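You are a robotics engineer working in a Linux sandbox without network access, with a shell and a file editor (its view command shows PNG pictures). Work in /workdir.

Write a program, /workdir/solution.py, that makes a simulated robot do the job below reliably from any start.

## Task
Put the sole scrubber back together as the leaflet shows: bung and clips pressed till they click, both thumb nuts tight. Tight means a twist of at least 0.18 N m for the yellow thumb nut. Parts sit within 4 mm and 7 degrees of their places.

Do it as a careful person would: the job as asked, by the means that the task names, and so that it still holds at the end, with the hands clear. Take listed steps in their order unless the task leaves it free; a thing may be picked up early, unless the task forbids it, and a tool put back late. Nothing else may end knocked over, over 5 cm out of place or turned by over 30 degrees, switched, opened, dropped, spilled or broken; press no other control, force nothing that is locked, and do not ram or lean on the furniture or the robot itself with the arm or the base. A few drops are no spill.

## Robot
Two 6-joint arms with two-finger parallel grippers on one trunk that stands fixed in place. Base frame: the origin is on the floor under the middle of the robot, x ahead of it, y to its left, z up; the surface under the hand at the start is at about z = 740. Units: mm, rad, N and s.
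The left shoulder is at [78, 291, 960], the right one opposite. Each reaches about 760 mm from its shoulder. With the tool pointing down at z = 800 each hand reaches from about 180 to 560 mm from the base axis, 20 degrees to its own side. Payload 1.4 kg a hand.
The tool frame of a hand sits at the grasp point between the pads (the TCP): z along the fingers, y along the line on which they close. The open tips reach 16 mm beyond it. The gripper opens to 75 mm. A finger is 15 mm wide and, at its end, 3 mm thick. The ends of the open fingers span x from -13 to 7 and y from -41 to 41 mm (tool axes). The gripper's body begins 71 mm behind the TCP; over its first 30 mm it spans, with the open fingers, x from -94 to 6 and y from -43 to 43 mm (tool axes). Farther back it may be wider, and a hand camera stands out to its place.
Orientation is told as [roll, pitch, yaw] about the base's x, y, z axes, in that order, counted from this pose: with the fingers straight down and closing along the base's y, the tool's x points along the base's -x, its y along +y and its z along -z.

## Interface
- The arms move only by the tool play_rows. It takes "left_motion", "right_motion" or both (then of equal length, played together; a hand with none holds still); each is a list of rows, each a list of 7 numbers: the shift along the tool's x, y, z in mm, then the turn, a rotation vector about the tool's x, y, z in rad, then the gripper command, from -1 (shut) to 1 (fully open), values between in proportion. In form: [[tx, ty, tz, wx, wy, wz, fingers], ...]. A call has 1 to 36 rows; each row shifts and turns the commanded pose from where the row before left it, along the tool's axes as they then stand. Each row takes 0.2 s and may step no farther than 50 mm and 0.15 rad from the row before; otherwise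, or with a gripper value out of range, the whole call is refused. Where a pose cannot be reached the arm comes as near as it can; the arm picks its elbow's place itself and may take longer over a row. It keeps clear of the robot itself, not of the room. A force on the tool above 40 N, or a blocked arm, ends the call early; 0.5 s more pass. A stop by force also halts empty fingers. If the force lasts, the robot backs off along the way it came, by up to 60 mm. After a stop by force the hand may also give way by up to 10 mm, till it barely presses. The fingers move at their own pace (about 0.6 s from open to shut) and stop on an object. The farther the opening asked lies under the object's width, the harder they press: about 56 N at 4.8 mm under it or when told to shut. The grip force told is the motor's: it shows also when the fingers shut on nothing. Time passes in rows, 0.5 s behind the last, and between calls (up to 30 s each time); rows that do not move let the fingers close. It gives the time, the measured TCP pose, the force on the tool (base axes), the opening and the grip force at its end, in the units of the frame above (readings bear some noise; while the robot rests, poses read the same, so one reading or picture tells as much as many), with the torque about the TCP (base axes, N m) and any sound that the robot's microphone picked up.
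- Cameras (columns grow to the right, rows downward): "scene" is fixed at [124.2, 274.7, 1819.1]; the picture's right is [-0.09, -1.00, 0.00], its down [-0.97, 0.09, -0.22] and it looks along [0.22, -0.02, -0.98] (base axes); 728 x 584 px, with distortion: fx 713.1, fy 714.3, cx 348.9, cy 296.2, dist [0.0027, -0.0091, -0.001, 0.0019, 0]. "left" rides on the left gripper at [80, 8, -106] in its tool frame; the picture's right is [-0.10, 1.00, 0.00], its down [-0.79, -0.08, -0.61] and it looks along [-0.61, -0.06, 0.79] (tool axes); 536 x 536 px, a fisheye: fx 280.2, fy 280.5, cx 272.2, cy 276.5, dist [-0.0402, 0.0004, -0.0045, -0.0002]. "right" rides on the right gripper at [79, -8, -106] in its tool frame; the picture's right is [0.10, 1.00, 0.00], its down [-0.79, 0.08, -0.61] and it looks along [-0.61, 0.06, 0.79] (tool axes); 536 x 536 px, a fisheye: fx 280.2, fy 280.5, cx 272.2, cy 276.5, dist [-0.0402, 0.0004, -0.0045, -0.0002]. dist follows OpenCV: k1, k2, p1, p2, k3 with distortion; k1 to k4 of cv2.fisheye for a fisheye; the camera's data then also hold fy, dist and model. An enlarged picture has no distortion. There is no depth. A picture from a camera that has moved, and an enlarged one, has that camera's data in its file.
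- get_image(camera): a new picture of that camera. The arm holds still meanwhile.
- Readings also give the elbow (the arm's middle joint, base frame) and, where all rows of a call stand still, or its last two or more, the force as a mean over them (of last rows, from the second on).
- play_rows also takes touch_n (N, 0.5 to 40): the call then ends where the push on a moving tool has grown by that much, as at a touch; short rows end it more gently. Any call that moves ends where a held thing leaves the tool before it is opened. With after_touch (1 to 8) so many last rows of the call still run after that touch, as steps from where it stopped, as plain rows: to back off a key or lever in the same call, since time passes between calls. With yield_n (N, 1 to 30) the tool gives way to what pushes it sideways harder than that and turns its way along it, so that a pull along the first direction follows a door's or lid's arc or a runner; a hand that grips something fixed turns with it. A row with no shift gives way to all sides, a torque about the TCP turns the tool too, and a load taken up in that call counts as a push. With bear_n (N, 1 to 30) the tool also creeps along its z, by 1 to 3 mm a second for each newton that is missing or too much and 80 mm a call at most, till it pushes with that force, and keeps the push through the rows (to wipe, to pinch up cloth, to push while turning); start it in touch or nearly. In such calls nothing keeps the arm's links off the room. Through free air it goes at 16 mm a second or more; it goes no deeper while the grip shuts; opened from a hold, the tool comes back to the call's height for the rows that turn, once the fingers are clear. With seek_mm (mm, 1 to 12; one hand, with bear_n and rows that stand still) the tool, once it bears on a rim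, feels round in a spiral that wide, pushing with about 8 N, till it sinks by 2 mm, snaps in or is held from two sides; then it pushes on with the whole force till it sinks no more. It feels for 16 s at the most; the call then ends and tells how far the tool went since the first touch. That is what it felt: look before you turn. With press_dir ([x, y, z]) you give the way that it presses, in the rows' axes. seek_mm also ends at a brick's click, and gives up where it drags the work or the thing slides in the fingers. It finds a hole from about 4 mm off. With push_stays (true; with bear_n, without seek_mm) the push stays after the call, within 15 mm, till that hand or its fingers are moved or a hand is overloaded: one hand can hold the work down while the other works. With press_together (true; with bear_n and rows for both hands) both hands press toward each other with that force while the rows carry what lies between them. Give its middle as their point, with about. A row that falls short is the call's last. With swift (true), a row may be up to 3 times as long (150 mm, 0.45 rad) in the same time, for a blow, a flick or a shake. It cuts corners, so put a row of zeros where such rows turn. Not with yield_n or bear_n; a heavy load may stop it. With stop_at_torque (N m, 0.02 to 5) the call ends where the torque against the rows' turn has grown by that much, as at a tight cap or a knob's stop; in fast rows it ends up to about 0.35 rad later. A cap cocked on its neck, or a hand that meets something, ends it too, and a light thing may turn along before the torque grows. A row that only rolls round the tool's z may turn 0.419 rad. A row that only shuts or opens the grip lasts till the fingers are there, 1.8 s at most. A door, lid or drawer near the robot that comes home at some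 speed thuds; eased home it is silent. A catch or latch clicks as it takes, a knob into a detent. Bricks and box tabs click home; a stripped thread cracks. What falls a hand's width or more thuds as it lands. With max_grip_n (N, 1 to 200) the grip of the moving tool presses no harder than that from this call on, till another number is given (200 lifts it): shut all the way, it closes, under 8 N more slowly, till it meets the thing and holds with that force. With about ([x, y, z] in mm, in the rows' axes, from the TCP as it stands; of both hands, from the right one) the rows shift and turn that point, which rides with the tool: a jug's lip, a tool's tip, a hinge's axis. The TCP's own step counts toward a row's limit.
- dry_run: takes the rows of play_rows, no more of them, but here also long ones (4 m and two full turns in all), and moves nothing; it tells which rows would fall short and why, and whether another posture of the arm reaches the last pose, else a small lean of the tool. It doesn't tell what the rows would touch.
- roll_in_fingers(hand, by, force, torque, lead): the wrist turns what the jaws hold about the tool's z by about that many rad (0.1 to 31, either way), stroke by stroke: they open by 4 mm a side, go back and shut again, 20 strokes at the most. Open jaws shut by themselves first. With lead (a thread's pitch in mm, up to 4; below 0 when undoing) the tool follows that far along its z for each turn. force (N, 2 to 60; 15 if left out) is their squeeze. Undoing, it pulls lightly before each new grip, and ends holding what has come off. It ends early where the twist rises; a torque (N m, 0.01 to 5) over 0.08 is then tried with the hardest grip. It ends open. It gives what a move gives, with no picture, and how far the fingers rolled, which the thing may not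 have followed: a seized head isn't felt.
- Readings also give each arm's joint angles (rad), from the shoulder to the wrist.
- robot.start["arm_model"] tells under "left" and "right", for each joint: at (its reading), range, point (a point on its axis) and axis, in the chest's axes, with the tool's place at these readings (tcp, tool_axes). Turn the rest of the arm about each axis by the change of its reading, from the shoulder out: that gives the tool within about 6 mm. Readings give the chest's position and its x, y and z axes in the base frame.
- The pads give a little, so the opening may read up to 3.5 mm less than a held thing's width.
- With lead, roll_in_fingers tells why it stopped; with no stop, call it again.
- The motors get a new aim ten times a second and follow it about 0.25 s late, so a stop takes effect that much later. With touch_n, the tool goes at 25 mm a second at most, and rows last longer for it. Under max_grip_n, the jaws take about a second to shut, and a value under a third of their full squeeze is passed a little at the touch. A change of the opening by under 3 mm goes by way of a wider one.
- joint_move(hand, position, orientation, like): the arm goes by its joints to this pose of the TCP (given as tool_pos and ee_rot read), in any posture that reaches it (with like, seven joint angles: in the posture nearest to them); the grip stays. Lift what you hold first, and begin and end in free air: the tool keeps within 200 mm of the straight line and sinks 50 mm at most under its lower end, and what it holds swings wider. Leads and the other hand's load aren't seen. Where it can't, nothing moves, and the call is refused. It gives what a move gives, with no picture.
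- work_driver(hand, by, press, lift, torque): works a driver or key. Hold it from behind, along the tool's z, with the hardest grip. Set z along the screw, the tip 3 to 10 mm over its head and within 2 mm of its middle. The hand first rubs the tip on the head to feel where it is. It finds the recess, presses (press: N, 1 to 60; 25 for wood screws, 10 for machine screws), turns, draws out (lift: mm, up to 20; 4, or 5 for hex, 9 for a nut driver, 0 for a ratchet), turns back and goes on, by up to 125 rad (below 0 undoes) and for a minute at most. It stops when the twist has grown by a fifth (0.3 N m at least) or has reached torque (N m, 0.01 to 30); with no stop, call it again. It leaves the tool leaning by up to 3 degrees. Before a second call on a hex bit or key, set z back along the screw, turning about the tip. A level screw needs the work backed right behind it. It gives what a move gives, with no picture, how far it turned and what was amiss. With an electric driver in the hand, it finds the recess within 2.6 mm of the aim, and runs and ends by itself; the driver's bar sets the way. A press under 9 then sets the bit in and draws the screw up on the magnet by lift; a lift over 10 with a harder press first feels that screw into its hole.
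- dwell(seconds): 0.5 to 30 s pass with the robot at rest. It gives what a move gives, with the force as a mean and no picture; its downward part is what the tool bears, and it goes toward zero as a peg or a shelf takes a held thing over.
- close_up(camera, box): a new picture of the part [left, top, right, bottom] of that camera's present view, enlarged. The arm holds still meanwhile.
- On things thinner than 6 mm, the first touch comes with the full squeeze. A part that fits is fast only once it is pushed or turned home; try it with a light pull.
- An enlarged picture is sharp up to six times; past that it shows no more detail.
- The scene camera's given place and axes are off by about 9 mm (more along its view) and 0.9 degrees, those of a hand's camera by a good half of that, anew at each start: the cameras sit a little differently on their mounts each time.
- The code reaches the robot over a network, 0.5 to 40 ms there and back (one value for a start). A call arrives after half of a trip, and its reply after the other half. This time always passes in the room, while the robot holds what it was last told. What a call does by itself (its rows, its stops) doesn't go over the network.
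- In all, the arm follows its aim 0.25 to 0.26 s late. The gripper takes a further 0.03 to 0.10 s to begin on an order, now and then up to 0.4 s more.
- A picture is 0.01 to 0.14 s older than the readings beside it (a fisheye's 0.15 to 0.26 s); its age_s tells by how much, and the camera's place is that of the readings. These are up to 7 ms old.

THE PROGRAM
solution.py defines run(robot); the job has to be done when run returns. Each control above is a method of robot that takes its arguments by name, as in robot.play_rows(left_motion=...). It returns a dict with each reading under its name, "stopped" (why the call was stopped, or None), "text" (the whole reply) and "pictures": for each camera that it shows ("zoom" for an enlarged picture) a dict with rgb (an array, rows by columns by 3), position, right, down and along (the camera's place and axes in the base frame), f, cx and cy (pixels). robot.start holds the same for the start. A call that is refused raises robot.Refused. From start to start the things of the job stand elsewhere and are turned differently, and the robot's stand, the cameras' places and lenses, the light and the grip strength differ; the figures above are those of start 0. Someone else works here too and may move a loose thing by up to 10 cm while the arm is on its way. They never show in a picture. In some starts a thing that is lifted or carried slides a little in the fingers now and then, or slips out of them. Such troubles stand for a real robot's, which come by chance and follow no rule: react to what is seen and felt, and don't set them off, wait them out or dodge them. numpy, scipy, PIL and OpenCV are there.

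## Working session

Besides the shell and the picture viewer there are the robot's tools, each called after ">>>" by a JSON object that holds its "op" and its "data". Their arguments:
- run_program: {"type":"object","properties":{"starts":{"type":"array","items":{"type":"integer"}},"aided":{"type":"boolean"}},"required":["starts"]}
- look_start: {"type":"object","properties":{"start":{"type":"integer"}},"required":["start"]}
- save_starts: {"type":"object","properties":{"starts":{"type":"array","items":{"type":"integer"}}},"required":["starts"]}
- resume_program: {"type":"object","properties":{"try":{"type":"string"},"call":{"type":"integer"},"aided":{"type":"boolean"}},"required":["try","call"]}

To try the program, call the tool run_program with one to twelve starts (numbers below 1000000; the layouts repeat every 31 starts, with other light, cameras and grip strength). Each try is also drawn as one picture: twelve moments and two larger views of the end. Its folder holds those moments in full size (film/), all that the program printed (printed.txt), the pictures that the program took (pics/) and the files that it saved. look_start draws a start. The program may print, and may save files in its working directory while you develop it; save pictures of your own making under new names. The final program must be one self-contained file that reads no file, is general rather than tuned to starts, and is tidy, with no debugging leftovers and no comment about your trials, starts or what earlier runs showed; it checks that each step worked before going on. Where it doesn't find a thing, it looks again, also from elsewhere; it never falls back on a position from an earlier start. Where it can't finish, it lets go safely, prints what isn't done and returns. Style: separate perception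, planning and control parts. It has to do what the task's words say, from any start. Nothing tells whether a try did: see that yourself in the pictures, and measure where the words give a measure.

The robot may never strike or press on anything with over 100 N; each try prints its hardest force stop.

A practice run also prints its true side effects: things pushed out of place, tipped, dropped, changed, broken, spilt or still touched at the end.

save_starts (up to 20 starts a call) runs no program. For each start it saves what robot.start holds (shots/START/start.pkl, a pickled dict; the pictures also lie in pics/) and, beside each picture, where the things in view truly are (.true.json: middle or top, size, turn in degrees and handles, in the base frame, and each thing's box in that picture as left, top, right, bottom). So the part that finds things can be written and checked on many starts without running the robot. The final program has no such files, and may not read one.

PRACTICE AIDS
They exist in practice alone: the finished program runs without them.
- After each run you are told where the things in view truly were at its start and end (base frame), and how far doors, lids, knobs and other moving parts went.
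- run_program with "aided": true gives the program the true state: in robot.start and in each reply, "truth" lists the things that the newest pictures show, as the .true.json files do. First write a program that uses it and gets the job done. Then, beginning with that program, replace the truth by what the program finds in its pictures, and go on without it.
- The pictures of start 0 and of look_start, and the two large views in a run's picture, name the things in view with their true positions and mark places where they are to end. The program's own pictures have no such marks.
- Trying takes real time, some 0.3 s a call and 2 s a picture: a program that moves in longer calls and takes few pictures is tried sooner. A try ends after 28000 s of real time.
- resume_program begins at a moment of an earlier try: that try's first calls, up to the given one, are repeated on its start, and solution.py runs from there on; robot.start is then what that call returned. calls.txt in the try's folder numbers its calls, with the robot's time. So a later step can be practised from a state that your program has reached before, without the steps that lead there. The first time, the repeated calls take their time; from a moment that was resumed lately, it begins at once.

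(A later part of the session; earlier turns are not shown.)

```bash
cd /workdir && cat src/a_geom.py src/b_arm.py src/c_solids.py src/e_track.py
```

```text
import math

import cv2
import numpy as np
from scipy import ndimage
from scipy.optimize import least_squares
from scipy.spatial import ConvexHull
from scipy.spatial.transform import Rotation

# =============================================================================
# Geometry
# =============================================================================

UP = np.array([0.0, 0.0, 1.0])
TOOL_DOWN = np.diag([-1.0, 1.0, -1.0])
HANDS = ("left", "right")


def vec(*values):
    return np.array(values, float)


def unit(v):
    return v / np.linalg.norm(v, axis=-1, keepdims=True)


def wrap(angle, period=2 * math.pi):
    return (angle + period / 2) % period - period / 2


def turn(rotvec):
    return cv2.Rodrigues(np.asarray(rotvec, float))[0]


def turn_z(angle):
    c, s = math.cos(angle), math.sin(angle)
    return np.array([[c, -s, 0.0], [s, c, 0.0], [0.0, 0.0, 1.0]])


def rotvec_of(R):
    return Rotation.from_matrix(R).as_rotvec()


class Pose:
    """A rigid placement: `a @ b` chains two, `pose(points)` maps points."""

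    def __init__(self, R=None, p=None):
        self.R = np.eye(3) if R is None else np.asarray(R, float)
        self.p = np.zeros(3) if p is None else np.asarray(p, float)

    def __matmul__(self, other):
        return Pose(self.R @ other.R, self.R @ other.p + self.p)

    def __call__(self, points):
        return np.asarray(points, float) @ self.R.T + self.p

    def inv(self):
        return Pose(self.R.T, -self.R.T @ self.p)

    def shifted(self, step):
        return Pose(self.R, self.p + step)

    def turned(self, rotvec, about=None):
        """Turned in the outer frame about a point (its own origin by default)."""
        about = self.p if about is None else about
        R = turn(rotvec)
        return Pose(R @ self.R, about + R @ (self.p - about))

    def toward(self, other, share):
        R = self.R @ turn(share * rotvec_of(self.R.T @ other.R))
        return Pose(R, self.p + share * (other.p - self.p))

    def gap(self, other):
        """Distance and angle to another pose."""
        return np.linalg.norm(other.p - self.p), np.linalg.norm(rotvec_of(self.R.T @ other.R))

    @property
    def yaw(self):
        return math.atan2(self.R[1, 0], self.R[0, 0])


def upright(x, y, z, yaw=0.0):
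    return Pose(turn_z(yaw), (x, y, z))


class View:
    """A picture with its lens; `pose` takes camera axes (right, down, along) to the world."""

    def __init__(self, picture):
        self.rgb = np.ascontiguousarray(picture["rgb"], np.uint8)
        self.size = self.rgb.shape[1], self.rgb.shape[0]
        self.focal = vec(picture["f"], picture.get("fy", picture["f"]))
        self.centre = vec(picture["cx"], picture["cy"])
        self.dist = np.asarray(picture.get("dist", np.zeros(5)), float)
        self.fisheye = picture.get("model") == "fisheye"
        u, _, vt = np.linalg.svd(np.array([picture["right"], picture["down"], picture["along"]], float).T)
        self.pose = Pose(u @ vt, picture["position"])

    def pixels_of(self, local):
        """Pixels of points in camera axes."""
        x, y, z = np.moveaxis(np.asarray(local, float), -1, 0)
        if self.fisheye:
            r = np.hypot(x, y) + 1e-9
            angle = np.minimum(np.arctan2(r, z), 1.5)
            a2 = angle * angle
            k = self.dist
            scale = angle * (1 + a2 * (k[0] + a2 * (k[1] + a2 * (k[2] + a2 * k[3])))) / r
            flat = np.stack([x * scale, y * scale], -1)
        else:
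            z = np.maximum(z, 1e-3)
            x, y = np.clip(x / z, -3, 3), np.clip(y / z, -3, 3)
            r2 = np.minimum(x * x + y * y, 1.0)
            k1, k2, p1, p2, k3 = self.dist
            radial = 1 + r2 * (k1 + r2 * (k2 + r2 * k3))
            flat = np.stack([x * radial + 2 * p1 * x * y + p2 * (r2 + 2 * x * x),
                             y * radial + p1 * (r2 + 2 * y * y) + 2 * p2 * x * y], -1)
        return flat * self.focal + self.centre

    def rays_of(self, pixels):
        """Unit rays of pixels, in camera axes."""
        flat = (np.asarray(pixels, float) - self.centre) / self.focal
        if self.fisheye:
            r = np.linalg.norm(flat, axis=-1, keepdims=True) + 1e-9
            angle, k = r.copy(), self.dist
            for _ in range(8):
                a2 = np.minimum(angle * angle, 2.2)
                angle = r / (1 + a2 * (k[0] + a2 * (k[1] + a2 * (k[2] + a2 * k[3]))))
            return np.concatenate([flat / r * np.sin(angle), np.cos(angle)], -1)
        ray = np.concatenate([flat, np.ones_like(flat[..., :1])], -1)
        if self.dist.any():
            for _ in range(4):
                ray[..., :2] += flat - (self.pixels_of(ray) - self.centre) / self.focal
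        return unit(ray)

    def project(self, points):
        return self.pixels_of(self.pose.inv()(points))

    def on_level(self, pixels, z):
        """World points where the rays of pixels meet the level z."""
        rays = self.rays_of(pixels) @ self.pose.R.T
        return self.pose.p + rays * ((z - self.pose.p[2]) / np.minimum(rays[..., 2:], -1e-3))

    def inside(self, pixels, margin=2.0):
        ok = np.all((pixels >= margin) & (pixels <= np.subtract(self.size, 1 + margin)), axis=-1)
        if self.fisheye:
            ok &= np.linalg.norm((pixels - self.centre) / self.focal, axis=-1) < 0.98
        return ok


class Kinematics:
    """Closed-form kinematics of one arm, built from the robot's own arm model."""

    JOINTS = [0, 1, 3, 4, 5, 6]

    def __init__(self, start, hand):
        model = start["arm_model"][hand]
        chest = Pose(np.array(start["chest axes"], float).T, start["chest position"])
        self.at = np.array(model["at"])[self.JOINTS]
        self.limits = np.array(model["range"])[self.JOINTS]
        self.points = chest(np.array(model["point"])[self.JOINTS])
        self.axes = unit(np.array(model["axis"])[self.JOINTS] @ chest.R.T)
        u, _, vt = np.linalg.svd(chest.R @ np.array(model["tool_axes"]).T)
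        self.tool = Pose(u @ vt, chest(model["tcp"]))
        self.foot = self.points[0]
        self.normal = self.axes[1]
        self.radial = np.cross(self.normal, UP)
        self.cross = self.points[4] + self.axes[4] * ((self.points[5] - self.points[4]) @ self.axes[4])
        self.shoulder, elbow, wrist, cross = (self._flat(p - self.foot) for p in (*self.points[1:4], self.cross))
        self.upper, self.fore, self.palm = elbow - self.shoulder, wrist - elbow, cross - wrist

    def _flat(self, v):
        return v @ UP + 1j * (v @ self.radial)

    def chain(self, q):
        """Each joint's point and axis, and the tool's pose, at the joint angles q."""
        frame, points, axes = Pose(), [], []
        for point, axis, angle in zip(self.points, self.axes, q - self.at):
            points.append(frame(point))
            axes.append(frame.R @ axis)
            R = turn(axis * angle)
            frame = frame @ Pose(R, point - R @ point)
        return np.array(points), np.array(axes), frame @ self.tool

    def solve(self, R, p):
        """Joint angles for stacks of tool poses, and how many mm of reach are left at each."""
        change = R @ self.tool.R.T
        cross = p + change @ (self.cross - self.tool.p) - self.foot
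        swing = wrap(np.arctan2(cross[:, 1], cross[:, 0]) - math.atan2(self.radial[1], self.radial[0]))
        change = Rotation.from_rotvec(-swing[:, None] * UP).as_matrix() @ change
        yaw_axis, roll_axis = self.axes[4], self.axes[5]
        roll_now = change @ roll_axis
        side = np.cross(yaw_axis, roll_axis) @ self.normal
        lean = math.atan2(roll_axis @ self.normal, abs(side))
        yaw = (np.arcsin(np.clip(roll_now @ self.normal, -1, 1)) - lean) * np.sign(side)
        yawed = Rotation.from_rotvec(yaw[:, None] * yaw_axis).as_matrix()
        pitch = np.angle(self._flat(roll_now) / self._flat(yawed @ roll_axis))
        pitched = Rotation.from_rotvec(pitch[:, None] * self.normal).as_matrix()
        roll = Rotation.from_matrix(np.swapaxes(pitched @ yawed, 1, 2) @ change).as_rotvec() @ roll_axis
        wrist = cross[:, 2] + 1j * np.hypot(cross[:, 0], cross[:, 1]) - self.palm * np.exp(1j * pitch) - self.shoulder
        a, b, span = abs(self.upper), abs(self.fore), np.abs(wrist)
        bend = np.arccos(np.clip((span ** 2 - a * a - b * b) / (2 * a * b), -1, 1))
        lift = wrap(np.angle(wrist) - np.angle(a + b * np.exp(1j * bend)) - np.angle(self.upper))
        elbow = bend - np.angle(self.fore / self.upper)
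        q = self.at + np.stack([swing * self.axes[0, 2], lift, elbow, pitch - lift - elbow, yaw, roll], -1)
        return wrap(q), a + b - span

    def slack(self, R, p):
        """The least room that is left to full stretch or to a joint's stop, in mm (1 degree as 3 mm)."""
        q, reach = self.solve(R, p)
        room = np.minimum(q - self.limits[:, 0], self.limits[:, 1] - q).min(axis=1)
        return np.minimum(reach, np.degrees(room) * 3)


class Solid:
    """A convex body. `top` and `side` tell how strongly its faces show the colour looked for (nan: unknown)."""

    def __init__(self, corners, top=math.nan, side=math.nan):
        self.corners = np.asarray(corners, float)
        self.top, self.side = top, side
        hull = ConvexHull(self.corners)
        self.planes = hull.equations[np.unique(hull.equations.round(4), axis=0, return_index=True)[1]]
        self.middle = (self.corners.min(0) + self.corners.max(0)) / 2
        self.radius = np.linalg.norm(self.corners - self.middle, axis=1).max()
        face, slot = np.nonzero(hull.neighbors > np.arange(len(hull.neighbors))[:, None])
        sides = np.stack([hull.equations[face, :3], hull.equations[hull.neighbors[face, slot], :3]], 1)
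        ends = np.stack([hull.simplices[face, (slot + 1) % 3], hull.simplices[face, (slot + 2) % 3]], 1)
        bent = np.sum(sides[:, 0] * sides[:, 1], axis=1) < 0.9999
        self.ends, self.sides = self.corners[ends[bent]], sides[bent]

    def depth(self, points):
        """Roughly the distance of points from the body, below zero inside it."""
        return (points @ self.planes[:, :3].T + self.planes[:, 3]).max(axis=-1)

    def hit(self, eye, rays, swell=0.0):
        """How far each ray goes before it enters the body (inf if never), and whether through the top."""
        reach, on_top = np.full(len(rays), np.inf), np.zeros(len(rays), bool)
        to_middle = self.middle - eye
        near = np.nonzero(to_middle @ to_middle - (rays @ to_middle) ** 2 < (self.radius + 2 * swell) ** 2)[0]
        slope = rays[near] @ self.planes[:, :3].T + 1e-12
        at = -(self.planes[:, :3] @ eye + self.planes[:, 3] - swell) / slope
        entries = np.where(slope < 0, at, -np.inf)
        first = entries.max(axis=1)
        struck = (first > 0) & (first <= np.where(slope > 0, at, np.inf).min(axis=1))
        reach[near[struck]] = first[struck]
        on_top[near] = self.planes[entries.argmax(axis=1), 2] > 0.6
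        return reach, on_top

    def outline(self, eye, spacing):
        """Points, directions and lengths of the pieces of crease and silhouette that face the eye."""
        facing = np.einsum("ekj,ej->ek", self.sides, eye - self.ends[:, 0]) > 0
        crease = np.sum(self.sides[:, 0] * self.sides[:, 1], axis=1) < 0.85
        ends = self.ends[(facing[:, 0] != facing[:, 1]) | (crease & facing[:, 0])]
        span = ends[:, 1] - ends[:, 0]
        length = np.linalg.norm(span, axis=1)
        counts = np.maximum(np.round(length / spacing).astype(int), 1)
        edge = np.repeat(np.arange(len(ends)), counts)
        share = (np.arange(len(edge)) - np.repeat(np.cumsum(counts) - counts, counts) + 0.5) / counts[edge]
        return ends[edge, 0] + share[:, None] * span[edge], unit(span[edge]), (length / counts)[edge]


def block(x, y, z, *shades):
    return Solid([(a, b, c) for a in x for b in y for c in z], *shades)


def ring_points(radius, z, centre=(0.0, 0.0), count=24):
    angles = np.arange(count) * 2 * math.pi / count
    radius = radius * 2 / (1 + math.cos(math.pi / count))
    return np.stack([centre[0] + radius * np.cos(angles), centre[1] + radius * np.sin(angles), np.full(count, z)], 1)


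def drum(radius, z, *shades, centre=(0.0, 0.0), top_radius=None):
    return Solid(np.vstack([ring_points(radius, z[0], centre), ring_points(top_radius or radius, z[1], centre)]), *shades)


def shaft(radius, x, *shades):
    return Solid(np.vstack([ring_points(radius, x[0]), ring_points(radius, x[1])])[:, ::-1], *shades)


def cast(solids, eye, rays, swell=0.0):
    """Distance to the first solid along each ray, and that face's shade (0 where there is none)."""
    reach, shade = np.full(len(rays), np.inf), np.zeros(len(rays))
    for solid in solids:
        at, on_top = solid.hit(eye, rays, swell)
        nearer = at < reach
        reach[nearer] = at[nearer]
        shade[nearer] = np.where(on_top[nearer], solid.top, solid.side)
    return reach, shade


# =============================================================================
# Perception: fitting shapes to pictures
# =============================================================================


def sample(image, pixels):
    flat = np.asarray(pixels, np.float32).reshape(-1, 2)
    values = ndimage.map_coordinates(image, flat[:, ::-1].T, order=1, mode="nearest")
    return values.reshape(np.shape(pixels)[:-1])


def hidden(eye, points, screens, swell):
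    """Which world points lie behind one of the screens, given as (solids, pose) pairs."""
    rays, span = unit(points - eye), np.linalg.norm(points - eye, axis=1)
    behind = np.zeros(len(points), bool)
    for solids, pose in screens:
        behind |= cast(solids, pose.inv()(eye), rays @ pose.R, swell)[0] < span + 2 * swell
    return behind


class Edges:
    """The edges that a shape should show in a view, each matched to the nearest fitting step in an image."""

    def __init__(self, view, image, solids, pose, screens, radius, spacing):
        self.view = view
        local = view.pose.inv() @ pose
        eye = local.inv().p
        points, along, length = (np.concatenate(part) for part in zip(*(s.outline(eye, spacing) for s in solids)))
        rays, span = unit(points - eye), np.linalg.norm(points - eye, axis=1)
        across = unit(np.cross(rays, along) + 1e-9)
        reach, shade = cast(solids, eye, unit(np.vstack([points + 0.25 * across, points - 0.25 * across]) - eye))
        reach, shade = reach.reshape(2, -1), shade.reshape(2, -1)
        step = shade[0] - shade[1]
        pixels = view.pixels_of(local(points))
        keep = (np.abs(np.nan_to_num(step)) > 0.25) & (reach.min(axis=0) > span - 2.0) & view.inside(pixels, 3)
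        keep[keep] = ~hidden(view.pose.p, pose(points[keep]), screens, 2.0)
        self.points, pixels, step, length = points[keep], pixels[keep], step[keep], length[keep]
        tangent = view.pixels_of(local(self.points + along[keep])) - pixels
        stretch = np.linalg.norm(tangent, axis=1) + 1e-9
        tangent /= stretch[:, None]
        self.normals = tangent[:, ::-1] * (1, -1)
        rising = np.sum((view.pixels_of(local(self.points + across[keep])) - pixels) * self.normals, axis=1) * step
        self.normals *= np.sign(rising)[:, None]
        self.expected = np.abs(step) * np.minimum(length * stretch / 4, 1.0)
        self._match(image, pixels, tangent, np.abs(step), radius)

    def _match(self, image, pixels, tangent, step, radius):
        offsets = np.arange(-radius - 2, radius + 2.01, 0.5)
        grid = pixels[:, None] + offsets[:, None] * self.normals[:, None]
        profile = sum(sample(image, grid + k * tangent[:, None]) for k in (-1, 0, 1)) / 3
        slope = ndimage.gaussian_filter1d(profile, 1.6, axis=1, order=1, mode="nearest") * 2
        peaks = np.zeros_like(slope)
        peaks[:, 1:-1] = slope[:, 1:-1] * ((slope[:, 1:-1] >= slope[:, :-2]) & (slope[:, 1:-1] > slope[:, 2:]))
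        best = np.clip(np.argmax(peaks * np.exp(-0.5 * (offsets / (0.8 * radius)) ** 2), axis=1), 1, len(offsets) - 2)
        rows = np.arange(len(best))
        before, peak, after = (slope[rows, best + k] for k in (-1, 0, 1))
        shift = np.clip(0.5 * (before - after) / np.minimum(before - 2 * peak + after, -1e-9), -1, 1)
        self.found = pixels + (offsets[best] + 0.5 * shift)[:, None] * self.normals
        self.weights = self.expected * np.clip(peaks[rows, best] / (0.12 * step) - 0.25, 0, 1)

    def misfit(self, pose):
        return np.sum((self.view.project(pose(self.points)) - self.found) * self.normals, axis=1)


def nudged(pose, change):
    return pose @ Pose(turn(change[:3]), change[3:])


def fit_shape(shots, solids, guess, spread, radii, spacing, start=None):
    """Refines a shape's pose on shots, which are (view, image, screens).

    `spread` is how far the guess may be off, as three angles and three lengths in the shape's own axes, or as a
    6 x 6 covariance. Gives the pose, the share of its edges that were found, and its covariance.
    """
    spread = np.asarray(spread, float)
    trust = np.diag(spread ** -2) if spread.ndim == 1 else np.linalg.inv(spread)
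    offset = guess.inv() @ (start or guess)
    change = np.concatenate([rotvec_of(offset.R), offset.p])
    steps = np.diag([1e-4] * 3 + [1e-2] * 3)
    for radius in radii:
        pose = nudged(guess, change)
        sets = [Edges(view, image, solids, pose, screens, radius, spacing) for view, image, screens in shots]
        weights = np.concatenate([edges.weights for edges in sets])
        if weights.sum() < 3:
            return pose, 0.0, np.linalg.inv(trust)

        def misfit(at):
            return np.concatenate([edges.misfit(nudged(guess, at)) for edges in sets])

        error = misfit(change)
        slopes = np.stack([(misfit(change + step) - error) / step.max() for step in steps], 1)
        move = np.zeros(6)
        for scale in np.geomspace(radius / 2, max(radius / 8, 0.45), 5):
            firm = weights / (1 + ((error + slopes @ move) / scale) ** 2) ** 2 / (3 * scale) ** 2
            sure = (slopes.T * firm) @ slopes + trust
            move = -np.linalg.solve(sure, (slopes.T * firm) @ error + trust @ change)
        change = change + move
    near = np.abs(misfit(change)) < max(1.2, radii[-1] / 2.5)
    return nudged(guess, change), weights[near].sum() / sum(edges.expected.sum() for edges in sets), np.linalg.inv(sure)


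def probes(view, solids, pose, screens, count):
    """Points on and round a shape that the view should show, with the shade expected at each."""
    eye = pose.inv()(view.pose.p)
    corners = np.vstack([solid.corners for solid in solids])
    low, high = corners.min(0), corners.max(0)
    rim = 0.12 * (high - low).max()
    aims = np.random.default_rng(0).uniform(low - (rim, rim, 0), high + (rim, rim, 0), (count, 3))
    rays = unit(aims - eye)
    reach, shade = cast(solids, eye, rays)
    points = eye + rays * np.where(np.isfinite(reach), reach, np.linalg.norm(aims - eye, axis=1))[:, None]
    keep = np.isfinite(shade) & view.inside(view.project(pose(points)))
    keep[keep] = ~hidden(view.pose.p, pose(points[keep]), screens, 4.0)
    return points[keep], shade[keep]


def likeness(view, image, points, shade):
    """Correlation of the image with the expected shades, for stacks of probe points in the world."""
    if len(shade) < 12 or shade.std() < 0.05:
        return np.zeros(points.shape[:-2])
    pixels = np.round(view.project(points)).astype(int)
    values = image[np.clip(pixels[..., 1], 0, view.size[1] - 1), np.clip(pixels[..., 0], 0, view.size[0] - 1)]
    values = values - values.mean(axis=-1, keepdims=True)
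    return values @ (shade - shade.mean()) / len(shade) / shade.std() / np.sqrt(values.var(axis=-1) + 0.01)


def grid(reach, step):
    ticks = np.arange(-reach, reach + step / 2, step)
    return np.stack(np.meshgrid(ticks, ticks), -1).reshape(-1, 2)


def search_on_table(shots, solids, guess, reach, step, yaws, count=500):
    """The best pose among level shifts and turns of a guess, and its likeness."""
    shifts = np.pad(grid(reach, step), ((0, 0), (0, 1)))
    blurred = [cv2.GaussianBlur(np.clip(image, 0, 1), (0, 0), 1.5) for _, image, _ in shots]
    best = guess, -1.0
    for yaw in yaws:
        pose, score = guess.turned(UP * yaw), np.zeros(len(shifts))
        for (view, _, screens), image in zip(shots, blurred):
            points, shade = probes(view, solids, pose, screens, count)
            score += likeness(view, image, pose(points) + shifts[:, None], shade) / len(shots)
        if score.max() > best[1]:
            best = pose.shifted(shifts[score.argmax()]), score.max()
    return best


def search_round_eye(shot, solids, guess, reach, count=900):
    """The best pose among turns of a guess round the camera, by up to `reach` rad, and its likeness."""
    view, image, screens = shot
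    points, shade = probes(view, solids, guess, screens, count)
    image = cv2.GaussianBlur(np.clip(image, 0, 1), (0, 0), 2.0)
    eye, best = view.pose.p, np.zeros(3)
    spokes = guess(points) - eye
    for step in (reach / 4, reach / 12):
        ticks = np.arange(-4, 5) if step > reach / 5 else np.arange(-2, 3)
        turns = best + step * np.stack(np.meshgrid(ticks, ticks, ticks), -1).reshape(-1, 3)
        score = likeness(view, image, eye + spokes @ np.swapaxes(Rotation.from_rotvec(turns).as_matrix(), 1, 2), shade)
        best = turns[score.argmax()]
    return guess.turned(best, eye), score.max()
```

```bash
cd /workdir && cat dev.py viz.py ba.py bundle.py build.py exp/common.py
```

```text
import sys,json,glob,pickle,os
sys.path.insert(0,'/workdir/src')
for f in sorted(glob.glob('/workdir/src/[a-x]_*.py')): exec(compile(open(f).read(),f,'exec'))
np.set_printoptions(precision=2,suppress=True,linewidth=170)
def loadpic(f):
    d=json.load(open(f[:-4]+'.json')); d['rgb']=cv2.imread(f)[:,:,::-1]; return d
def loadview(f): return View(loadpic(f))
def loadstart(s): return pickle.load(open(f'/workdir/shots/{s}/start.pkl','rb'))
def truth(s):
    seen={}
    for f in glob.glob(f'/workdir/shots/{s%31}/pics/*.true.json'):
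        for t in json.load(open(f))['things']: seen[(t['name'],tuple(t['centre']))]=t
    return list(seen.values())
def montage(ims,cols,out,size=None):
    if size: ims=[cv2.resize(i,None,fx=size/max(i.shape[:2]),fy=size/max(i.shape[:2]),interpolation=cv2.INTER_AREA) for i in ims]
    H=max(i.shape[0] for i in ims);W=max(i.shape[1] for i in ims)
    rows=(len(ims)+cols-1)//cols
    M=np.zeros((rows*H,cols*W,3),np.uint8)
    for k,im in enumerate(ims): M[k//cols*H:k//cols*H+im.shape[0],k%cols*W:k%cols*W+im.shape[1]]=im
    cv2.imwrite(out,M[:,:,::-1])
from dev import *
def draw_edges(view,image,solids,pose,screens=(),radius=3,spacing=3,scale=1,im=None,allpts=False):
    im=cv2.resize(view.rgb,None,fx=scale,fy=scale,interpolation=cv2.INTER_CUBIC) if im is None else im
    e=Edges(view,image,solids,pose,screens,radius,spacing)
    px=view.project(pose(e.points)); r=e.misfit(pose)
    for p,w,x,rr in zip(px,e.weights,e.expected,r):
        q=np.round(((p+.5)*scale-.5)*16).astype(int)
        cv2.circle(im,tuple(map(int,q)),14,(0,255,0) if w>.3*x and abs(rr)<max(1.2,radius/2.5) else (255,0,0),-1,cv2.LINE_AA,4)
    return im
def draw_wire(view,solids,pose,scale=1,im=None,col=(255,0,255),spacing=1.0):
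    im=cv2.resize(view.rgb,None,fx=scale,fy=scale,interpolation=cv2.INTER_CUBIC) if im is None else im
    eye=pose.inv()(view.pose.p)
    P=np.vstack([s.outline(eye,spacing)[0] for s in solids])
    ok=cast(solids,eye,unit(P-eye))[0]>np.linalg.norm(P-eye,axis=1)-1.0
    for p in view.project(pose(P[ok])):
        if np.abs(p).max()<5000:
            q=np.round(((p+.5)*scale-.5)*16).astype(int); cv2.circle(im,tuple(map(int,q)),8,col,-1,cv2.LINE_AA,4)
    return im
def label(im,t): 
    im=np.ascontiguousarray(im); cv2.putText(im,str(t),(4,16),0,.55,(0,0,0),3); cv2.putText(im,str(t),(4,16),0,.55,(255,255,0),1); return im
from viz import *
nan=math.nan
def white(rgb):
    p=rgb[::4,::4].reshape(-1,3).astype(np.float32); hi=p.max(1); ok=(hi-p.min(1)<0.22*hi)&(hi>np.percentile(hi,55))&(hi<250)
    return np.median(p[ok],axis=0)
def teal(v,w):
    c=v.rgb.astype(np.float32)/w
    return ((c[...,1]+c[...,2])/2-c[...,0])/0.36
P0=dict(L=137.6,W=87.8,H=60,wx=56.05,wy0=-77.75,wy1=.4,sx=39.7,sy=17.05,sp=16,sw=2.05,sh=1.7,bx=-113.05,by=-54.65,br=8.7,bh=4.1,ux=85,uy=50.25,ur=13.1,uh=4,rx=113.05,ry=-51.55,rr=21.2,rh=20.2,fo=1,floor=42)
def base(P):
    g=type('P',(),P); S=[]; T=(1,.55)
    S+=[block((-g.L,-g.wx),(-g.W,g.W),(-g.H,-.55),*T),block((g.wx,g.L),(-g.W,g.W),(-g.H,-.55),*T),block((-g.wx,g.wx),(-g.W,g.wy0),(-g.H,-.55),*T),block((-g.wx,g.wx),(g.wy1,g.W),(-g.H,-.55),*T)]
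    S+=[block((-g.L-g.fo,g.L+g.fo),(-g.W-g.fo,g.W+g.fo),(-g.H-8,-g.H),0,0), block((-g.wx,g.wx),(g.wy0,g.wy1),(-g.H,-26),nan,nan)]
    S+=[block((-g.sx,g.sx),(g.sy+k*g.sp-g.sw,g.sy+k*g.sp+g.sw),(0,g.sh),0,0) for k in range(4)]
    S+=[drum(g.br,(0,g.bh),0,0,centre=(g.bx,g.by)),drum(g.rr,(0,g.rh),0,0,centre=(g.rx,g.ry)),drum(g.rr-4,(g.rh-1,g.rh+.3),nan,nan,centre=(g.rx,g.ry))]
    for s in (-1,1):
        S+=[drum(g.ur,(0,g.uh),0,nan,centre=(s*g.ux,g.uy)),drum(6,(0,76),nan,nan,centre=(s*g.ux,g.uy)),block((s*58,s*82),(-51,-25),(0,22))]
    return S
def gripper(opening):
    S=[block((-97,8),(-46,46),(-86,-58)),drum(29,(-200,-86),centre=(-44,0))]
    for s in (-1,1):
        h=opening/2
        prof=[(16,-6,3),(0,-20,6),(-13,-32,11),(-32,-55,20),(-47,-96,27),(-58,-96,27)]
        for a,b in ((0,3),(3,5)): S.append(Solid([(x,s*(h+y),z) for z,xb,t in prof[a:b+1] for x in (7,xb) for y in (0,t)]))
    return S
def rd(r,h): return Pose(Rotation.from_euler('xyz',r[h+'_ee_rot']).as_matrix()@TOOL_DOWN, r[h+'_tool_pos'])
if __name__=='__main__':
    import time
    S=base(P0); out=[]; ims=[]; G=gripper(75)
    for s in (4,8,10,21):
        L=pickle.load(open(f'runs/006_start{s}/log.pkl','rb'))['log']
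        c={4:(440,80),8:(473,0),10:(525,85),21:(416,145)}[s]
        v=View(L[0]['pic']); w=white(v.rgb); t=time.time()
        B,sc=search_on_table([(v,teal(v,w),[])],S,upright(*c,806,-1.57),60,5,np.radians(np.arange(-15,16,3)))
        print(s,B.p,B.yaw,sc,time.time()-t)
        for i,l in enumerate(L[1:],1):
            v=View(l['pic']); h=l['hand']; scr=[]; g=B; t=time.time()
            if h!='scene':
                w=white(v.rgb); scr=[(G,rd(l['r'],h))]
                g,sc=search_round_eye((v,teal(v,w),scr),S,B,.14)
            elif s==4: continue
            F=teal(v,w)
            p,q,cov=fit_shape([(v,F,scr)],S,g,[.06]*3+[15]*3,(16,10,6,4,3) if h!='scene' else (24,16,10,6,4),4)
            if h=='scene' and i==1: B=p
            print(s,i,h,round(sc,2),round(q,2),np.degrees(rotvec_of((B.inv()@p).R)),np.sqrt(np.diag(cov))[3:],round(time.time()-t,2))
            out.append((s,i,h,p.R,p.p,q,w))
            if i in(2,5,25): ims.append(label(draw_edges(v,F,S,p,scr),f'{s} {i} {q:.2f}'))
    pickle.dump(out,open('tmp/ba0.pkl','wb')); montage(ims[:9],3,'tmp/a.png',600)
from viz import *
from scipy.spatial import cKDTree
def bundle(make,P,obs,fixed=(),iters=(4,3,3,2.5),spacing=4,prior=3.0,pose_prior=None,verbose=True):
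    """obs: list of dict(view,image,screens,pose,w); adjusts P and poses. make(P,ob)->solids"""
    keys=[k for k in P if k not in fixed]; P=dict(P); Pinit=dict(P)
    for rad in iters:
        H=np.zeros((len(keys),)*2); g=np.zeros(len(keys)); back=[]; tot=0; ss=0; cache={}
        for o in obs:
            kk=o.get('key')
            if kk not in cache:
                S=make(P,o); aff=[]
                for k in keys:
                    S2=make({**P,k:P[k]+.01},o)
                    aff.append([np.linalg.lstsq(np.c_[a.corners,np.ones(len(a.corners))],(b.corners-a.corners)/.01,rcond=None)[0] for a,b in zip(S,S2)])
                cache[kk]=S,np.array(aff)
            S,aff=cache[kk]
            e=Edges(o['view'],o['image'],S,o['pose'],o['screens'],rad*o.get('rs',1),spacing)
            if len(e.points)<5: back.append(None); continue
            eye=o['pose'].inv()(o['view'].pose.p); outl=[s.outline(eye,spacing)[0] for s in S]
            own=np.concatenate([np.full(len(x),i) for i,x in enumerate(outl)])[cKDTree(np.vstack(outl)).query(e.points)[1]]
            r=e.misfit(o['pose']); G=np.stack([(e.misfit(nudged(o['pose'],np.r_[0,0,0,d*.01]))-r)/.01 for d in np.eye(3)],1)
            Jp=np.hstack([np.cross(e.points,G),G])
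            Jk=np.einsum('ni,knij,nj->nk',np.c_[e.points,np.ones(len(r))],aff[:,own],G)
            w=e.weights*o.get('w',1)/(1+(r/(rad*o.get('rs',1)/3))**2)**2
            A=(Jp.T*w)@Jp+np.diag(o.get('prior',[1e2]*3+[1e-3]*3)); Bm=(Jp.T*w)@Jk; a=(Jp.T*w)@r
            H+=(Jk.T*w)@Jk-Bm.T@np.linalg.solve(A,Bm); g+=(Jk.T*w)@r-Bm.T@np.linalg.solve(A,a); back.append((A,Bm,a)); tot+=w.sum(); ss+=w@r**2
        H+=np.eye(len(keys))/prior**2; g+=np.array([P[k]-Pinit[k] for k in keys])/prior**2
        d=-np.linalg.solve(H,g)
        for k,x in zip(keys,d): P[k]+=x
        for o,b in zip(obs,back):
            if b: o['pose']=nudged(o['pose'],-np.linalg.solve(b[0],b[2]+b[1]@d))
        if verbose: print('rms',round(math.sqrt(ss/tot),3),round(tot))
    sd=np.sqrt(np.diag(np.linalg.inv(H)))
    print(', '.join(f'{k}={P[k]:.2f}({s:.2f})' for k,s in zip(keys,sd)))
    return P
import sys,glob
main=sys.argv[1] if len(sys.argv)>1 else '/workdir/src/z_main.py'
import os
head=open('/workdir/src/0_head.py').read() if os.path.exists('/workdir/src/0_head.py') else ''
open('/workdir/solution.py','w').write(head+''.join(open(f).read() for f in sorted(glob.glob('/workdir/src/[a-x]_*.py')))+open(main).read())

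import pickle,time
def tool_pose(p,yaw,tilt):
    return Pose(turn_z(yaw)@turn([0,-tilt,0])@TOOL_DOWN,p)
def read(r,h): return Pose(Rotation.from_euler('xyz',r[h+'_ee_rot']).as_matrix()@TOOL_DOWN, r[h+'_tool_pos'])
class X:
    def __init__(s,robot):
        s.robot=robot; s.r=robot.start; s.cmd={h:read(s.r,h) for h in HANDS}; s.k={h:Kinematics(s.r,h) for h in HANDS}; s.log=[]; s.g={h:1 for h in HANDS}
    def go(s,h,T,hold=2,step=40,**kw):
        A=s.cmd[h]; d,a=A.gap(T); n=int(max(1,math.ceil(d/step),math.ceil(a/.12))); rows=[]; P=A
        for i in range(n):
            Q=A.toward(T,(i+1)/n); D=P.inv()@Q; rows.append([*map(float,D.p),*map(float,rotvec_of(D.R)),s.g[h]]); P=Q
        rows+=[[0,0,0,0,0,0,s.g[h]]]*hold
        for i in range(0,len(rows),36): s.r=s.robot.play_rows(**{h+'_motion':rows[i:i+36]},**kw)
        s.cmd[h]=T
        if s.r['stopped']: print('STOP',s.r['stopped'])
    def keep(s,pic,h,tag):
        s.log.append(dict(tag=tag,hand=h,pic=pic,r={k:v for k,v in s.r.items() if k not in('pictures',)},cmd=None if h=='scene' else (s.cmd[h].R,s.cmd[h].p))); return View(pic)
    def shot(s,h,tag=''): return s.keep(s.robot.get_image(camera=h)['pictures'][h],h,tag)
    def zoom(s,h,v,pt,half,tag):
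        c=v.project(pt); c=np.clip(c,half,np.array(v.size)-half)
        return s.keep(s.robot.close_up(camera=h,box=[float(c[0]-half),float(c[1]-half),float(c[0]+half),float(c[1]+half)])['pictures']['zoom'],h,tag)
    def save(s): pickle.dump(dict(start=s.robot.start,log=s.log),open('log.pkl','wb'))
```

```bash
cd /workdir && cat t6.py t7.py t8.py && cat exp/e2.py && cat shots/0/pics/*scene*.true.json | head -c 3000; ls start0/pics
```

```text
from ba import *
logs={s:pickle.load(open(f'runs/006_start{s}/log.pkl','rb')) for s in (8,10,21)}
D={}
for s,i,h,R,p in pickle.load(open('tmp/ba1.pkl','rb')):
    if h=='scene' or s==4: continue
    l=logs[s]['log'][i]; v=View(l['pic']); k=Kinematics(logs[s]['start'],h)
    T=rd(l['r'],h); q=np.array(l['r'][h+'_joint angles'])[k.JOINTS]; prev=np.array(logs[s]['log'][i-1]['r'][h+'_joint angles'])[k.JOINTS]
    qc=k.solve(l['cmd'][0][None],l['cmd'][1][None])[0][0]; qr=k.solve(T.R[None],T.p[None])[0][0]
    pts,ax,TT=k.chain(q)
    com=[(pts[1]+pts[2])/2,pts[2],(pts[2]+pts[3])/2,pts[3],pts[4],TT(vec(-44,0,-110))]; m=[.5,.5,.5,.35,.35,.9]; own=[1,1,2,2,3,5]
    tau=np.array([sum(mm*np.cross(c-pts[j],-UP*9.81e-3)@ax[j] for c,mm,o in zip(com,m,own) if o>=j) for j in range(6)])
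    D.setdefault((s,h),[]).append(dict(q=q,pts=pts,ax=ax,T=T,mount=T.inv()@v.pose,cam_base=v.pose.inv()@Pose(R,p),tau=tau,dirn=np.sign(q-prev),lag=qc-qr,i=i,cmd=Pose(*l['cmd'])))
def true_tool(d,dq):
    w=dq@d['ax']; t=dq@np.cross(d['ax'],d['T'].p-d['pts'])
    return Pose(turn(w)@d['T'].R,d['T'].p+t)
def fit(feats,show=False):
    out={}
    for s in (8,10,21):
        nf=len(feats); n=6+6+6*nf
        def res(x,raw=False):
            B=upright(x[0],x[1],808,x[2]); r=[]
            for a,h in enumerate(HANDS):
                y=x[3+a*n:3+(a+1)*n]; M=Pose(turn(y[:3]),y[3:6])
                for d in D[(s,h)]:
                    dq=y[6:12]+sum(y[12+6*j:18+6*j]*f(d) for j,f in enumerate(feats))
                    Tm=B@d['cam_base'].inv()@(d['mount']@M).inv(); Tp=true_tool(d,dq)
                    r.append(np.r_[np.degrees(rotvec_of(Tm.R@Tp.R.T))/.15,(Tm.p-Tp.p)/.5])
            if raw: return np.array(r)*np.r_[[.15]*3,[.5]*3]
            pr=np.r_[[.01]*3,[4]*3,[.04]*6,[.03]*6*nf]
            return np.r_[np.ravel(r),x[3:]/np.r_[pr,pr]]
        d=D[(s,'left')][0]; B=d['T']@d['mount']@d['cam_base']
        x=least_squares(res,np.r_[B.p[:2],B.yaw,np.zeros(2*n)],loss='soft_l1',x_scale='jac').x
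        r=res(x,True); print(s,'B',x[:2],np.degrees(x[2]).round(2),'rms',np.sqrt((r**2).mean(0)),'med',np.median(abs(r),0))
        if show:
            for a,h in enumerate(HANDS):
                y=x[3+a*n:3+(a+1)*n]; print('  ',h,'mount',np.degrees(y[:3]),y[3:6],'off',np.degrees(y[6:12]),*[np.degrees(y[12+6*j:18+6*j]) for j in range(nf)])
if __name__=='__main__':
    for d in D[(8,'left')][:10]: print(np.degrees(d['lag']),d['dirn'],d['tau'],d['T'].p-d['cmd'].p)
    print('offsets'); fit([],True)
    print('tau'); fit([lambda d:d['tau']],True)
    print('tau+dir'); fit([lambda d:d['tau'],lambda d:d['dirn']],True)
    print('tau+sign'); fit([lambda d:d['tau'],lambda d:np.tanh(d['tau']/.05)],True)
from ba import *
from bundle import bundle
def dark(v,w): return 1-v.rgb.astype(np.float32).mean(2)/w.mean()
PF=dict(zt=16,xf=7,xb0=-6,t0=3,i0=0,z1=0,xb1=-20,t1=6,i1=0,z2=-13,xb2=-32,t2=11,i2=0,z3=-32,xb3=-55,t3=20,i3=0,z4=-45,xb4=-80,t4=26,i4=0,xf4=7)
def fingers(P,o):
    S=[block((-97,9),(-50,50),(-86,-56))]; h=o['key']/2
    for s in (-1,1):
        prof=[(P['zt' if k==0 else f'z{k}'],P[f'xb{k}'],P[f't{k}'],P[f'i{k}'],P['xf']+(P['xf4']-P['xf'])*k/4) for k in range(5)]
        for a in range(4): S.append(Solid([(x,s*(h+y),z) for z,xb,t,i,xf in prof[a:a+2] for x in (xf,xb) for y in (i,t)],1,1))
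        S.append(block((-99,10),(s*(h-1),s*(h+30)),(-58,P['z4'])))
    return S
if __name__=='__main__':
    ims=[]
    for s,i in ((10,5),(8,6),(21,25),(10,26)):
        l=pickle.load(open(f'runs/006_start{s}/log.pkl','rb'))['log'][i]; v=View(l['pic']); S=fingers(PF,dict(key=75)); F=dark(v,white(v.rgb))
        p,q,c=fit_shape([(v,F,[])],S,rd(l['r'],l['hand']),[.008]*3+[6]*3,(16,10,6,4,3),2); print(q,(rd(l['r'],l['hand']).inv()@p).p,np.degrees(rotvec_of((rd(l['r'],l['hand']).inv()@p).R)))
        v.rgb=(255*(v.rgb/255.)**.55).astype(np.uint8)
        ims.append(draw_edges(v,F,S,p,scale=2,spacing=1.5)[420:940,120:1020])
    montage(ims,2,'tmp/a.png')
from t7 import *
PF.update(i1=.5,i2=1,i3=2,i4=3,t1=5.5,t2=9.5,t3=18,t4=25)
def dk(g): return 1-np.clip(g,0,.75)/.75
items=[]
for s in (4,8,10,21):
    L=pickle.load(open(f'runs/006_start{s}/log.pkl','rb'))['log']
    for h in HANDS:
        ls=[l for l in L if l['hand']==h]; v=View(ls[0]['pic'])
        g=np.percentile([l['pic']['rgb'].astype(np.float32).mean(2)/white(l['pic']['rgb']).mean() for l in ls],80,axis=0)
        v.pose=rd(ls[0]['r'],h).inv()@v.pose; v.rgb=np.repeat(np.clip(g*200,0,255).astype(np.uint8)[...,None],3,2); items.append((v,dk(g),f'{s}{h[0]}max'))
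for s in range(31):
    d=loadstart(s)
    for h in HANDS:
        v=View(d['pictures'][h]); v.pose=rd(d,h).inv()@v.pose; items.append((v,dk(v.rgb.astype(np.float32).mean(2)/white(v.rgb).mean()),f'{s}{h[0]}'))
def locate(v,F,S):
    eye=v.pose.p; P=np.vstack([s.outline(eye,3)[0] for s in S if s.top==1]); rng=np.random.default_rng(0)
    aims=P[rng.integers(len(P),size=900)]+rng.normal(0,4,(900,3)); rays=unit(aims-eye); reach,shade=cast(S,eye,rays); ok=np.isfinite(shade)
    pts=(eye+rays*np.where(np.isfinite(reach),reach,np.linalg.norm(aims-eye,axis=1))[:,None])[ok]
    t=np.arange(-18,19,2.); u=np.arange(-9,10,1.5); sh=np.stack(np.meshgrid(u,u,t),-1).reshape(-1,3)@v.pose.R.T
    sc=likeness(v,cv2.GaussianBlur(F,(0,0),1),pts+sh[:,None],shade[ok]); return Pose(None,sh[sc.argmax()]),sc.max()
P=dict(PF)
for it in range(3):
    S=fingers(P,dict(key=75)); obs=[]
    for v,F,n in items:
        g,sc=locate(v,F,S); p,q,c=fit_shape([(v,F,[])],S,Pose(),[.008]*3+[7]*3,(6,4,3,3),1.5,start=g)
        if sc>.6 and q>(.3,.5,.7)[it]: obs.append(dict(view=v,image=F,screens=[],pose=p,key=75,n=n,q=q,prior=[3e3]*3+[1e-3]*3,w=3 if 'max' in n else 1))
    print(len(obs),np.mean([o['q'] for o in obs]))
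    P=bundle(fingers,P,obs,fixed=('zt','z1','z2','z3','z4','xf','xf4','i0','xb0','xb1','xb2','xb3','xb4'),iters=(4,3,3),spacing=1.5,verbose=False,prior=1)
    M=np.array([np.r_[np.degrees(rotvec_of(o['pose'].R)),o['pose'].p] for o in obs]); print('mean',M.mean(0),'sd',M.std(0))
for o in obs[:8]: print(o['n'],round(o['q'],2),o['pose'].inv()(o['view'].pose.p)-o['view'].pose.p,(o['pose'].inv()(o['view'].pose.p)-o['view'].pose.p)@o['view'].pose.R,np.degrees(rotvec_of(o['pose'].R)))
S=fingers(P,dict(key=75)); pickle.dump(P,open('tmp/PF.pkl','wb'))
montage([label(draw_edges(o['view'],o['image'],S,o['pose'],scale=2,spacing=1.5)[420:840,120:1020],o['n']) for o in (obs[2],obs[3],obs[4],obs[20])],2,'tmp/a.png')

import pickle,time
def tool_pose(p,yaw,tilt):
    return Pose(turn_z(yaw)@turn([0,-tilt,0])@TOOL_DOWN,p)
def read(r,h): return Pose(Rotation.from_euler('xyz',r[h+'_ee_rot']).as_matrix()@TOOL_DOWN, r[h+'_tool_pos'])
class X:
    def __init__(s,robot):
        s.robot=robot; s.r=robot.start; s.cmd={h:read(s.r,h) for h in HANDS}; s.k={h:Kinematics(s.r,h) for h in HANDS}; s.log=[]; s.g={h:1 for h in HANDS}
    def go(s,h,T,hold=2,step=40,**kw):
        A=s.cmd[h]; d,a=A.gap(T); n=int(max(1,math.ceil(d/step),math.ceil(a/.12))); rows=[]; P=A
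        for i in range(n):
            Q=A.toward(T,(i+1)/n); D=P.inv()@Q; rows.append([*map(float,D.p),*map(float,rotvec_of(D.R)),s.g[h]]); P=Q
        rows+=[[0,0,0,0,0,0,s.g[h]]]*hold
        for i in range(0,len(rows),36): s.r=s.robot.play_rows(**{h+'_motion':rows[i:i+36]},**kw)
        s.cmd[h]=T
        if s.r['stopped']: print('STOP',s.r['stopped'])
    def keep(s,pic,h,tag):
        s.log.append(dict(tag=tag,hand=h,pic=pic,r={k:v for k,v in s.r.items() if k not in('pictures',)},cmd=None if h=='scene' else (s.cmd[h].R,s.cmd[h].p))); return View(pic)
    def shot(s,h,tag=''): return s.keep(s.robot.get_image(camera=h)['pictures'][h],h,tag)
    def zoom(s,h,v,pt,half,tag):
        c=v.project(pt); c=np.clip(c,half,np.array(v.size)-half)
        return s.keep(s.robot.close_up(camera=h,box=[float(c[0]-half),float(c[1]-half),float(c[0]+half),float(c[1]+half)])['pictures']['zoom'],h,tag)
    def save(s): pickle.dump(dict(start=s.robot.start,log=s.log),open('log.pkl','wb'))
def run(robot):
    x=X(robot); t0=time.time()
    x.go('right',tool_pose(vec(170,-560,1000),-1.1,0))
    h='left'; k=x.k[h]
    v=View(robot.start['pictures']['scene'])
    def best(cands):
        cands=list(cands); s=k.slack(np.array([c.R for c in cands]),np.array([c.p for c in cands])); return cands[int(np.argmax(np.minimum(s,30)))],s.max()
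    p=vec(370,330,990); ray=unit(p+vec(0,0,70)-v.pose.p)
    for axis in 'yx':
        c=[]
        for sg in (1,-1):
            z=unit(-UP+ray*(ray@UP)); a=ray*sg
            c.append(Pose(np.array([np.cross(a,z),a,z] if axis=='y' else [a,np.cross(z,a),z]).T,p))
        T,s=best(c); print(axis,s)
        for g in (1,-1):
            x.g[h]=g; x.go(h,T,hold=5); x.zoom('scene',v,T(vec(0,0,-90)),125,'grip')
    x.g[h]=1
    x.go(h,tool_pose(vec(330,250,1000),0,0))
    for name,c,half in (('bung',(389,349,760),45),('sieve',(260,345,748),90),('roller',(469,357,771),110),('nut',(286,-40,748),45),('clip',(396,-204,753),45),('bottle',(334,-127,782),80),('brush',(587,-86,767),60),('bear',(400,150,815),45)):
        c=vec(*c); h='left' if c[1]>0 else 'right'; k=x.k[h]
        if name=='nut': x.go('left',tool_pose(vec(330,250,1000),0,0)); x.go('left',tool_pose(vec(170,560,1000),1.1,0)); x.go(h,tool_pose(vec(330,-250,1000),0,0))
        if name=='bear': x.go('right',tool_pose(vec(330,-250,1000),0,0)); x.go('right',tool_pose(vec(170,-560,1000),-1.1,0)); x.go(h,tool_pose(vec(330,250,1000),0,0))
        az=math.atan2(*(c-k.foot)[1::-1])
        for dy,tilt,back in ((0,0.,-55),(1.3,0.2,0),(-1.3,0.2,0),(0,.45,40)):
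            d=vec(math.cos(az+dy),math.sin(az+dy),0)
            T=tool_pose(vec(c[0],c[1],(905 if name in('brush','bear') else 860 if c[1]<0 else 835))-d*back,az+dy,tilt)
            if k.slack(T.R[None],T.p[None])[0]<2: print('skip',name,dy,tilt); continue
            x.go(h,Pose(x.cmd[h].R,vec(*x.cmd[h].p[:2],920)),hold=0); x.go(h,Pose(T.R,vec(*T.p[:2],920)),hold=0)
            x.go(h,T); v=x.shot(h,name); x.zoom(h,v,c,half,name+'_z')
    x.save(); print(time.time()-t0)
{"time_s": 0.0, "things": [{"name": "steel sieve", "centre": [316.0, 321.0, 748.0], "size": [110.0, 76.0, 16.0], "yaw": -108.0, "tilt": 0, "foot_top_z": [740.0, 756.0], "box": [269, 310, 350, 371]}, {"name": "blue roller brush", "centre": [517.0, 482.0, 776.0], "size": [149.0, 47.0, 47.0], "yaw": 88.0, "tilt": 0, "foot_top_z": [753.0, 800.0], "box": [144, 201, 242, 237]}, {"name": "green soap bottle", "centre": [519.0, -65.0, 782.0], "size": [34.0, 34.0, 85.0], "yaw": -65.0, "tilt": 0, "foot_top_z": [740.0, 825.0], "box": [526, 163, 559, 201]}, {"name": "black side brush", "centre": [613.0, 90.0, 767.0], "size": [57.0, 57.0, 55.0], "yaw": -138.0, "tilt": 0, "foot_top_z": [740.0, 795.0], "box": [416, 116, 451, 159]}, {"name": "black side brush", "centre": [447.0, -60.0, 767.0], "size": [57.0, 57.0, 55.0], "yaw": -178.0, "tilt": 0, "foot_top_z": [740.0, 795.0], "box": [523, 205, 569, 252]}, {"name": "red drain bung", "centre": [452.0, 480.0, 760.0], "size": [22.0, 22.0, 22.0], "yaw": -102.0, "tilt": 0, "foot_top_z": [749.0, 771.0], "box": [190, 254, 207, 270]}, {"name": "orange axle clip", "centre": [360.0, 2.0, 753.0], "size": [17.0, 28.0, 27.0], "yaw": 86.0, "tilt": 0, "foot_top_z": [740.0, 767.0], "box": [505, 279, 521, 300]}, {"name": "yellow thumb nut", "centre": [303.0, 154.0, 748.0], "size": [30.0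, 30.0, 16.0], "yaw": 36.0, "tilt": 0, "foot_top_z": [740.0, 756.0]}, {"name": "orange axle clip", "centre": [600.0, -27.0, 753.0], "size": [17.0, 28.0, 27.0], "yaw": 126.0, "tilt": 0, "foot_top_z": [740.0, 767.0], "box": [500, 132, 519, 156]}, {"name": "yellow thumb nut", "centre": [350.0, -79.0, 748.0], "size": [30.0, 30.0, 16.0], "yaw": 87.0, "tilt": 0, "foot_top_z": [740.0, 756.0], "box": [555, 280, 576, 301]}]}000_left.json
000_left.png
000_right.json
000_right.png
000_scene.json
000_scene.png
```

View /workdir/start0/pics/000_scene.png

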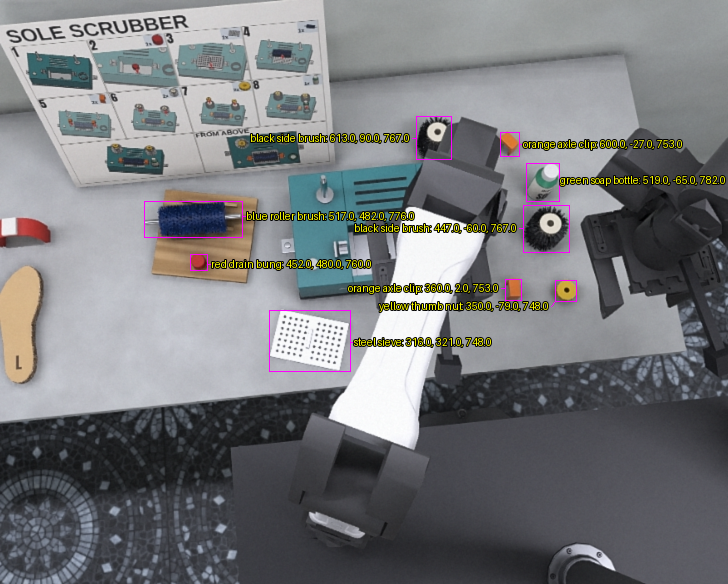

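```bash
cd /workdir && ls runs runs/* | head -120; ls tmp; cat runs/001*/calls.txt | head -20
```

```text
runs:
002_start1
004_start7
005_start10
006_start10
006_start21
006_start4
006_start8
007_start4
008_start10
008_start8

runs/002_start1:
pics

runs/004_start7:
calls.txt
film
film.png
pics
printed.txt
solution.py

runs/005_start10:
calls.txt
film
film.png
pics
printed.txt
solution.py

runs/006_start10:
calls.txt
film
film.png
log.pkl
pics
printed.txt
solution.py

runs/006_start21:
calls.txt
film
film.png
log.pkl
pics
printed.txt
solution.py

runs/006_start4:
calls.txt
film
film.png
log.pkl
pics
printed.txt
solution.py

runs/006_start8:
calls.txt
film
film.png
log.pkl
pics
printed.txt
solution.py

runs/007_start4:
calls.txt
film
film.png
log.pkl
pics
printed.txt
solution.py

runs/008_start10:
calls.txt
film
film.png
log.pkl
pics
printed.txt
solution.py

runs/008_start8:
calls.txt
film
film.png
log.pkl
pics
printed.txt
solution.py
PF.pkl
a.png
b.png
ba0.pkl
ba1.pkl
crops.pkl
leaf.png
m0.png
m12.png
m18.png
m6.pngcat: 'runs/001*/calls.txt': No such file or directory
```

```bash
cd /workdir && ls runs/004_start7/pics runs/005_start10/pics runs/002_start1/pics; python3 -c "
import cv2
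print(cv2.imread('tmp/leaf.png').shape)"
```

```text
runs/002_start1/pics:
000_left.json
000_left.png
000_right.json
000_right.png
000_scene.json
000_scene.png

runs/004_start7/pics:
000_left.json
000_left.png
000_right.json
000_right.png
000_scene.json
000_scene.png
001_zoom.json
001_zoom.png
002_zoom.json
002_zoom.png
003_zoom.json
003_zoom.png
004_zoom.json
004_zoom.png
005_zoom.json
005_zoom.png

runs/005_start10/pics:
000_left.json
000_left.png
000_right.json
000_right.png
000_scene.json
000_scene.png
001_zoom.json
001_zoom.png
002_zoom.json
002_zoom.png
009_left.json
009_left.png
010_zoom.json
010_zoom.png
014_left.json
014_left.png
015_zoom.json
015_zoom.png
020_left.json
020_left.png
021_zoom.json
021_zoom.png
025_left.json
025_left.png
026_zoom.json
026_zoom.png
031_left.json
031_left.png
032_zoom.json
032_zoom.png
036_left.json
036_left.png
037_zoom.json
037_zoom.png
(1162, 1456, 3)
```

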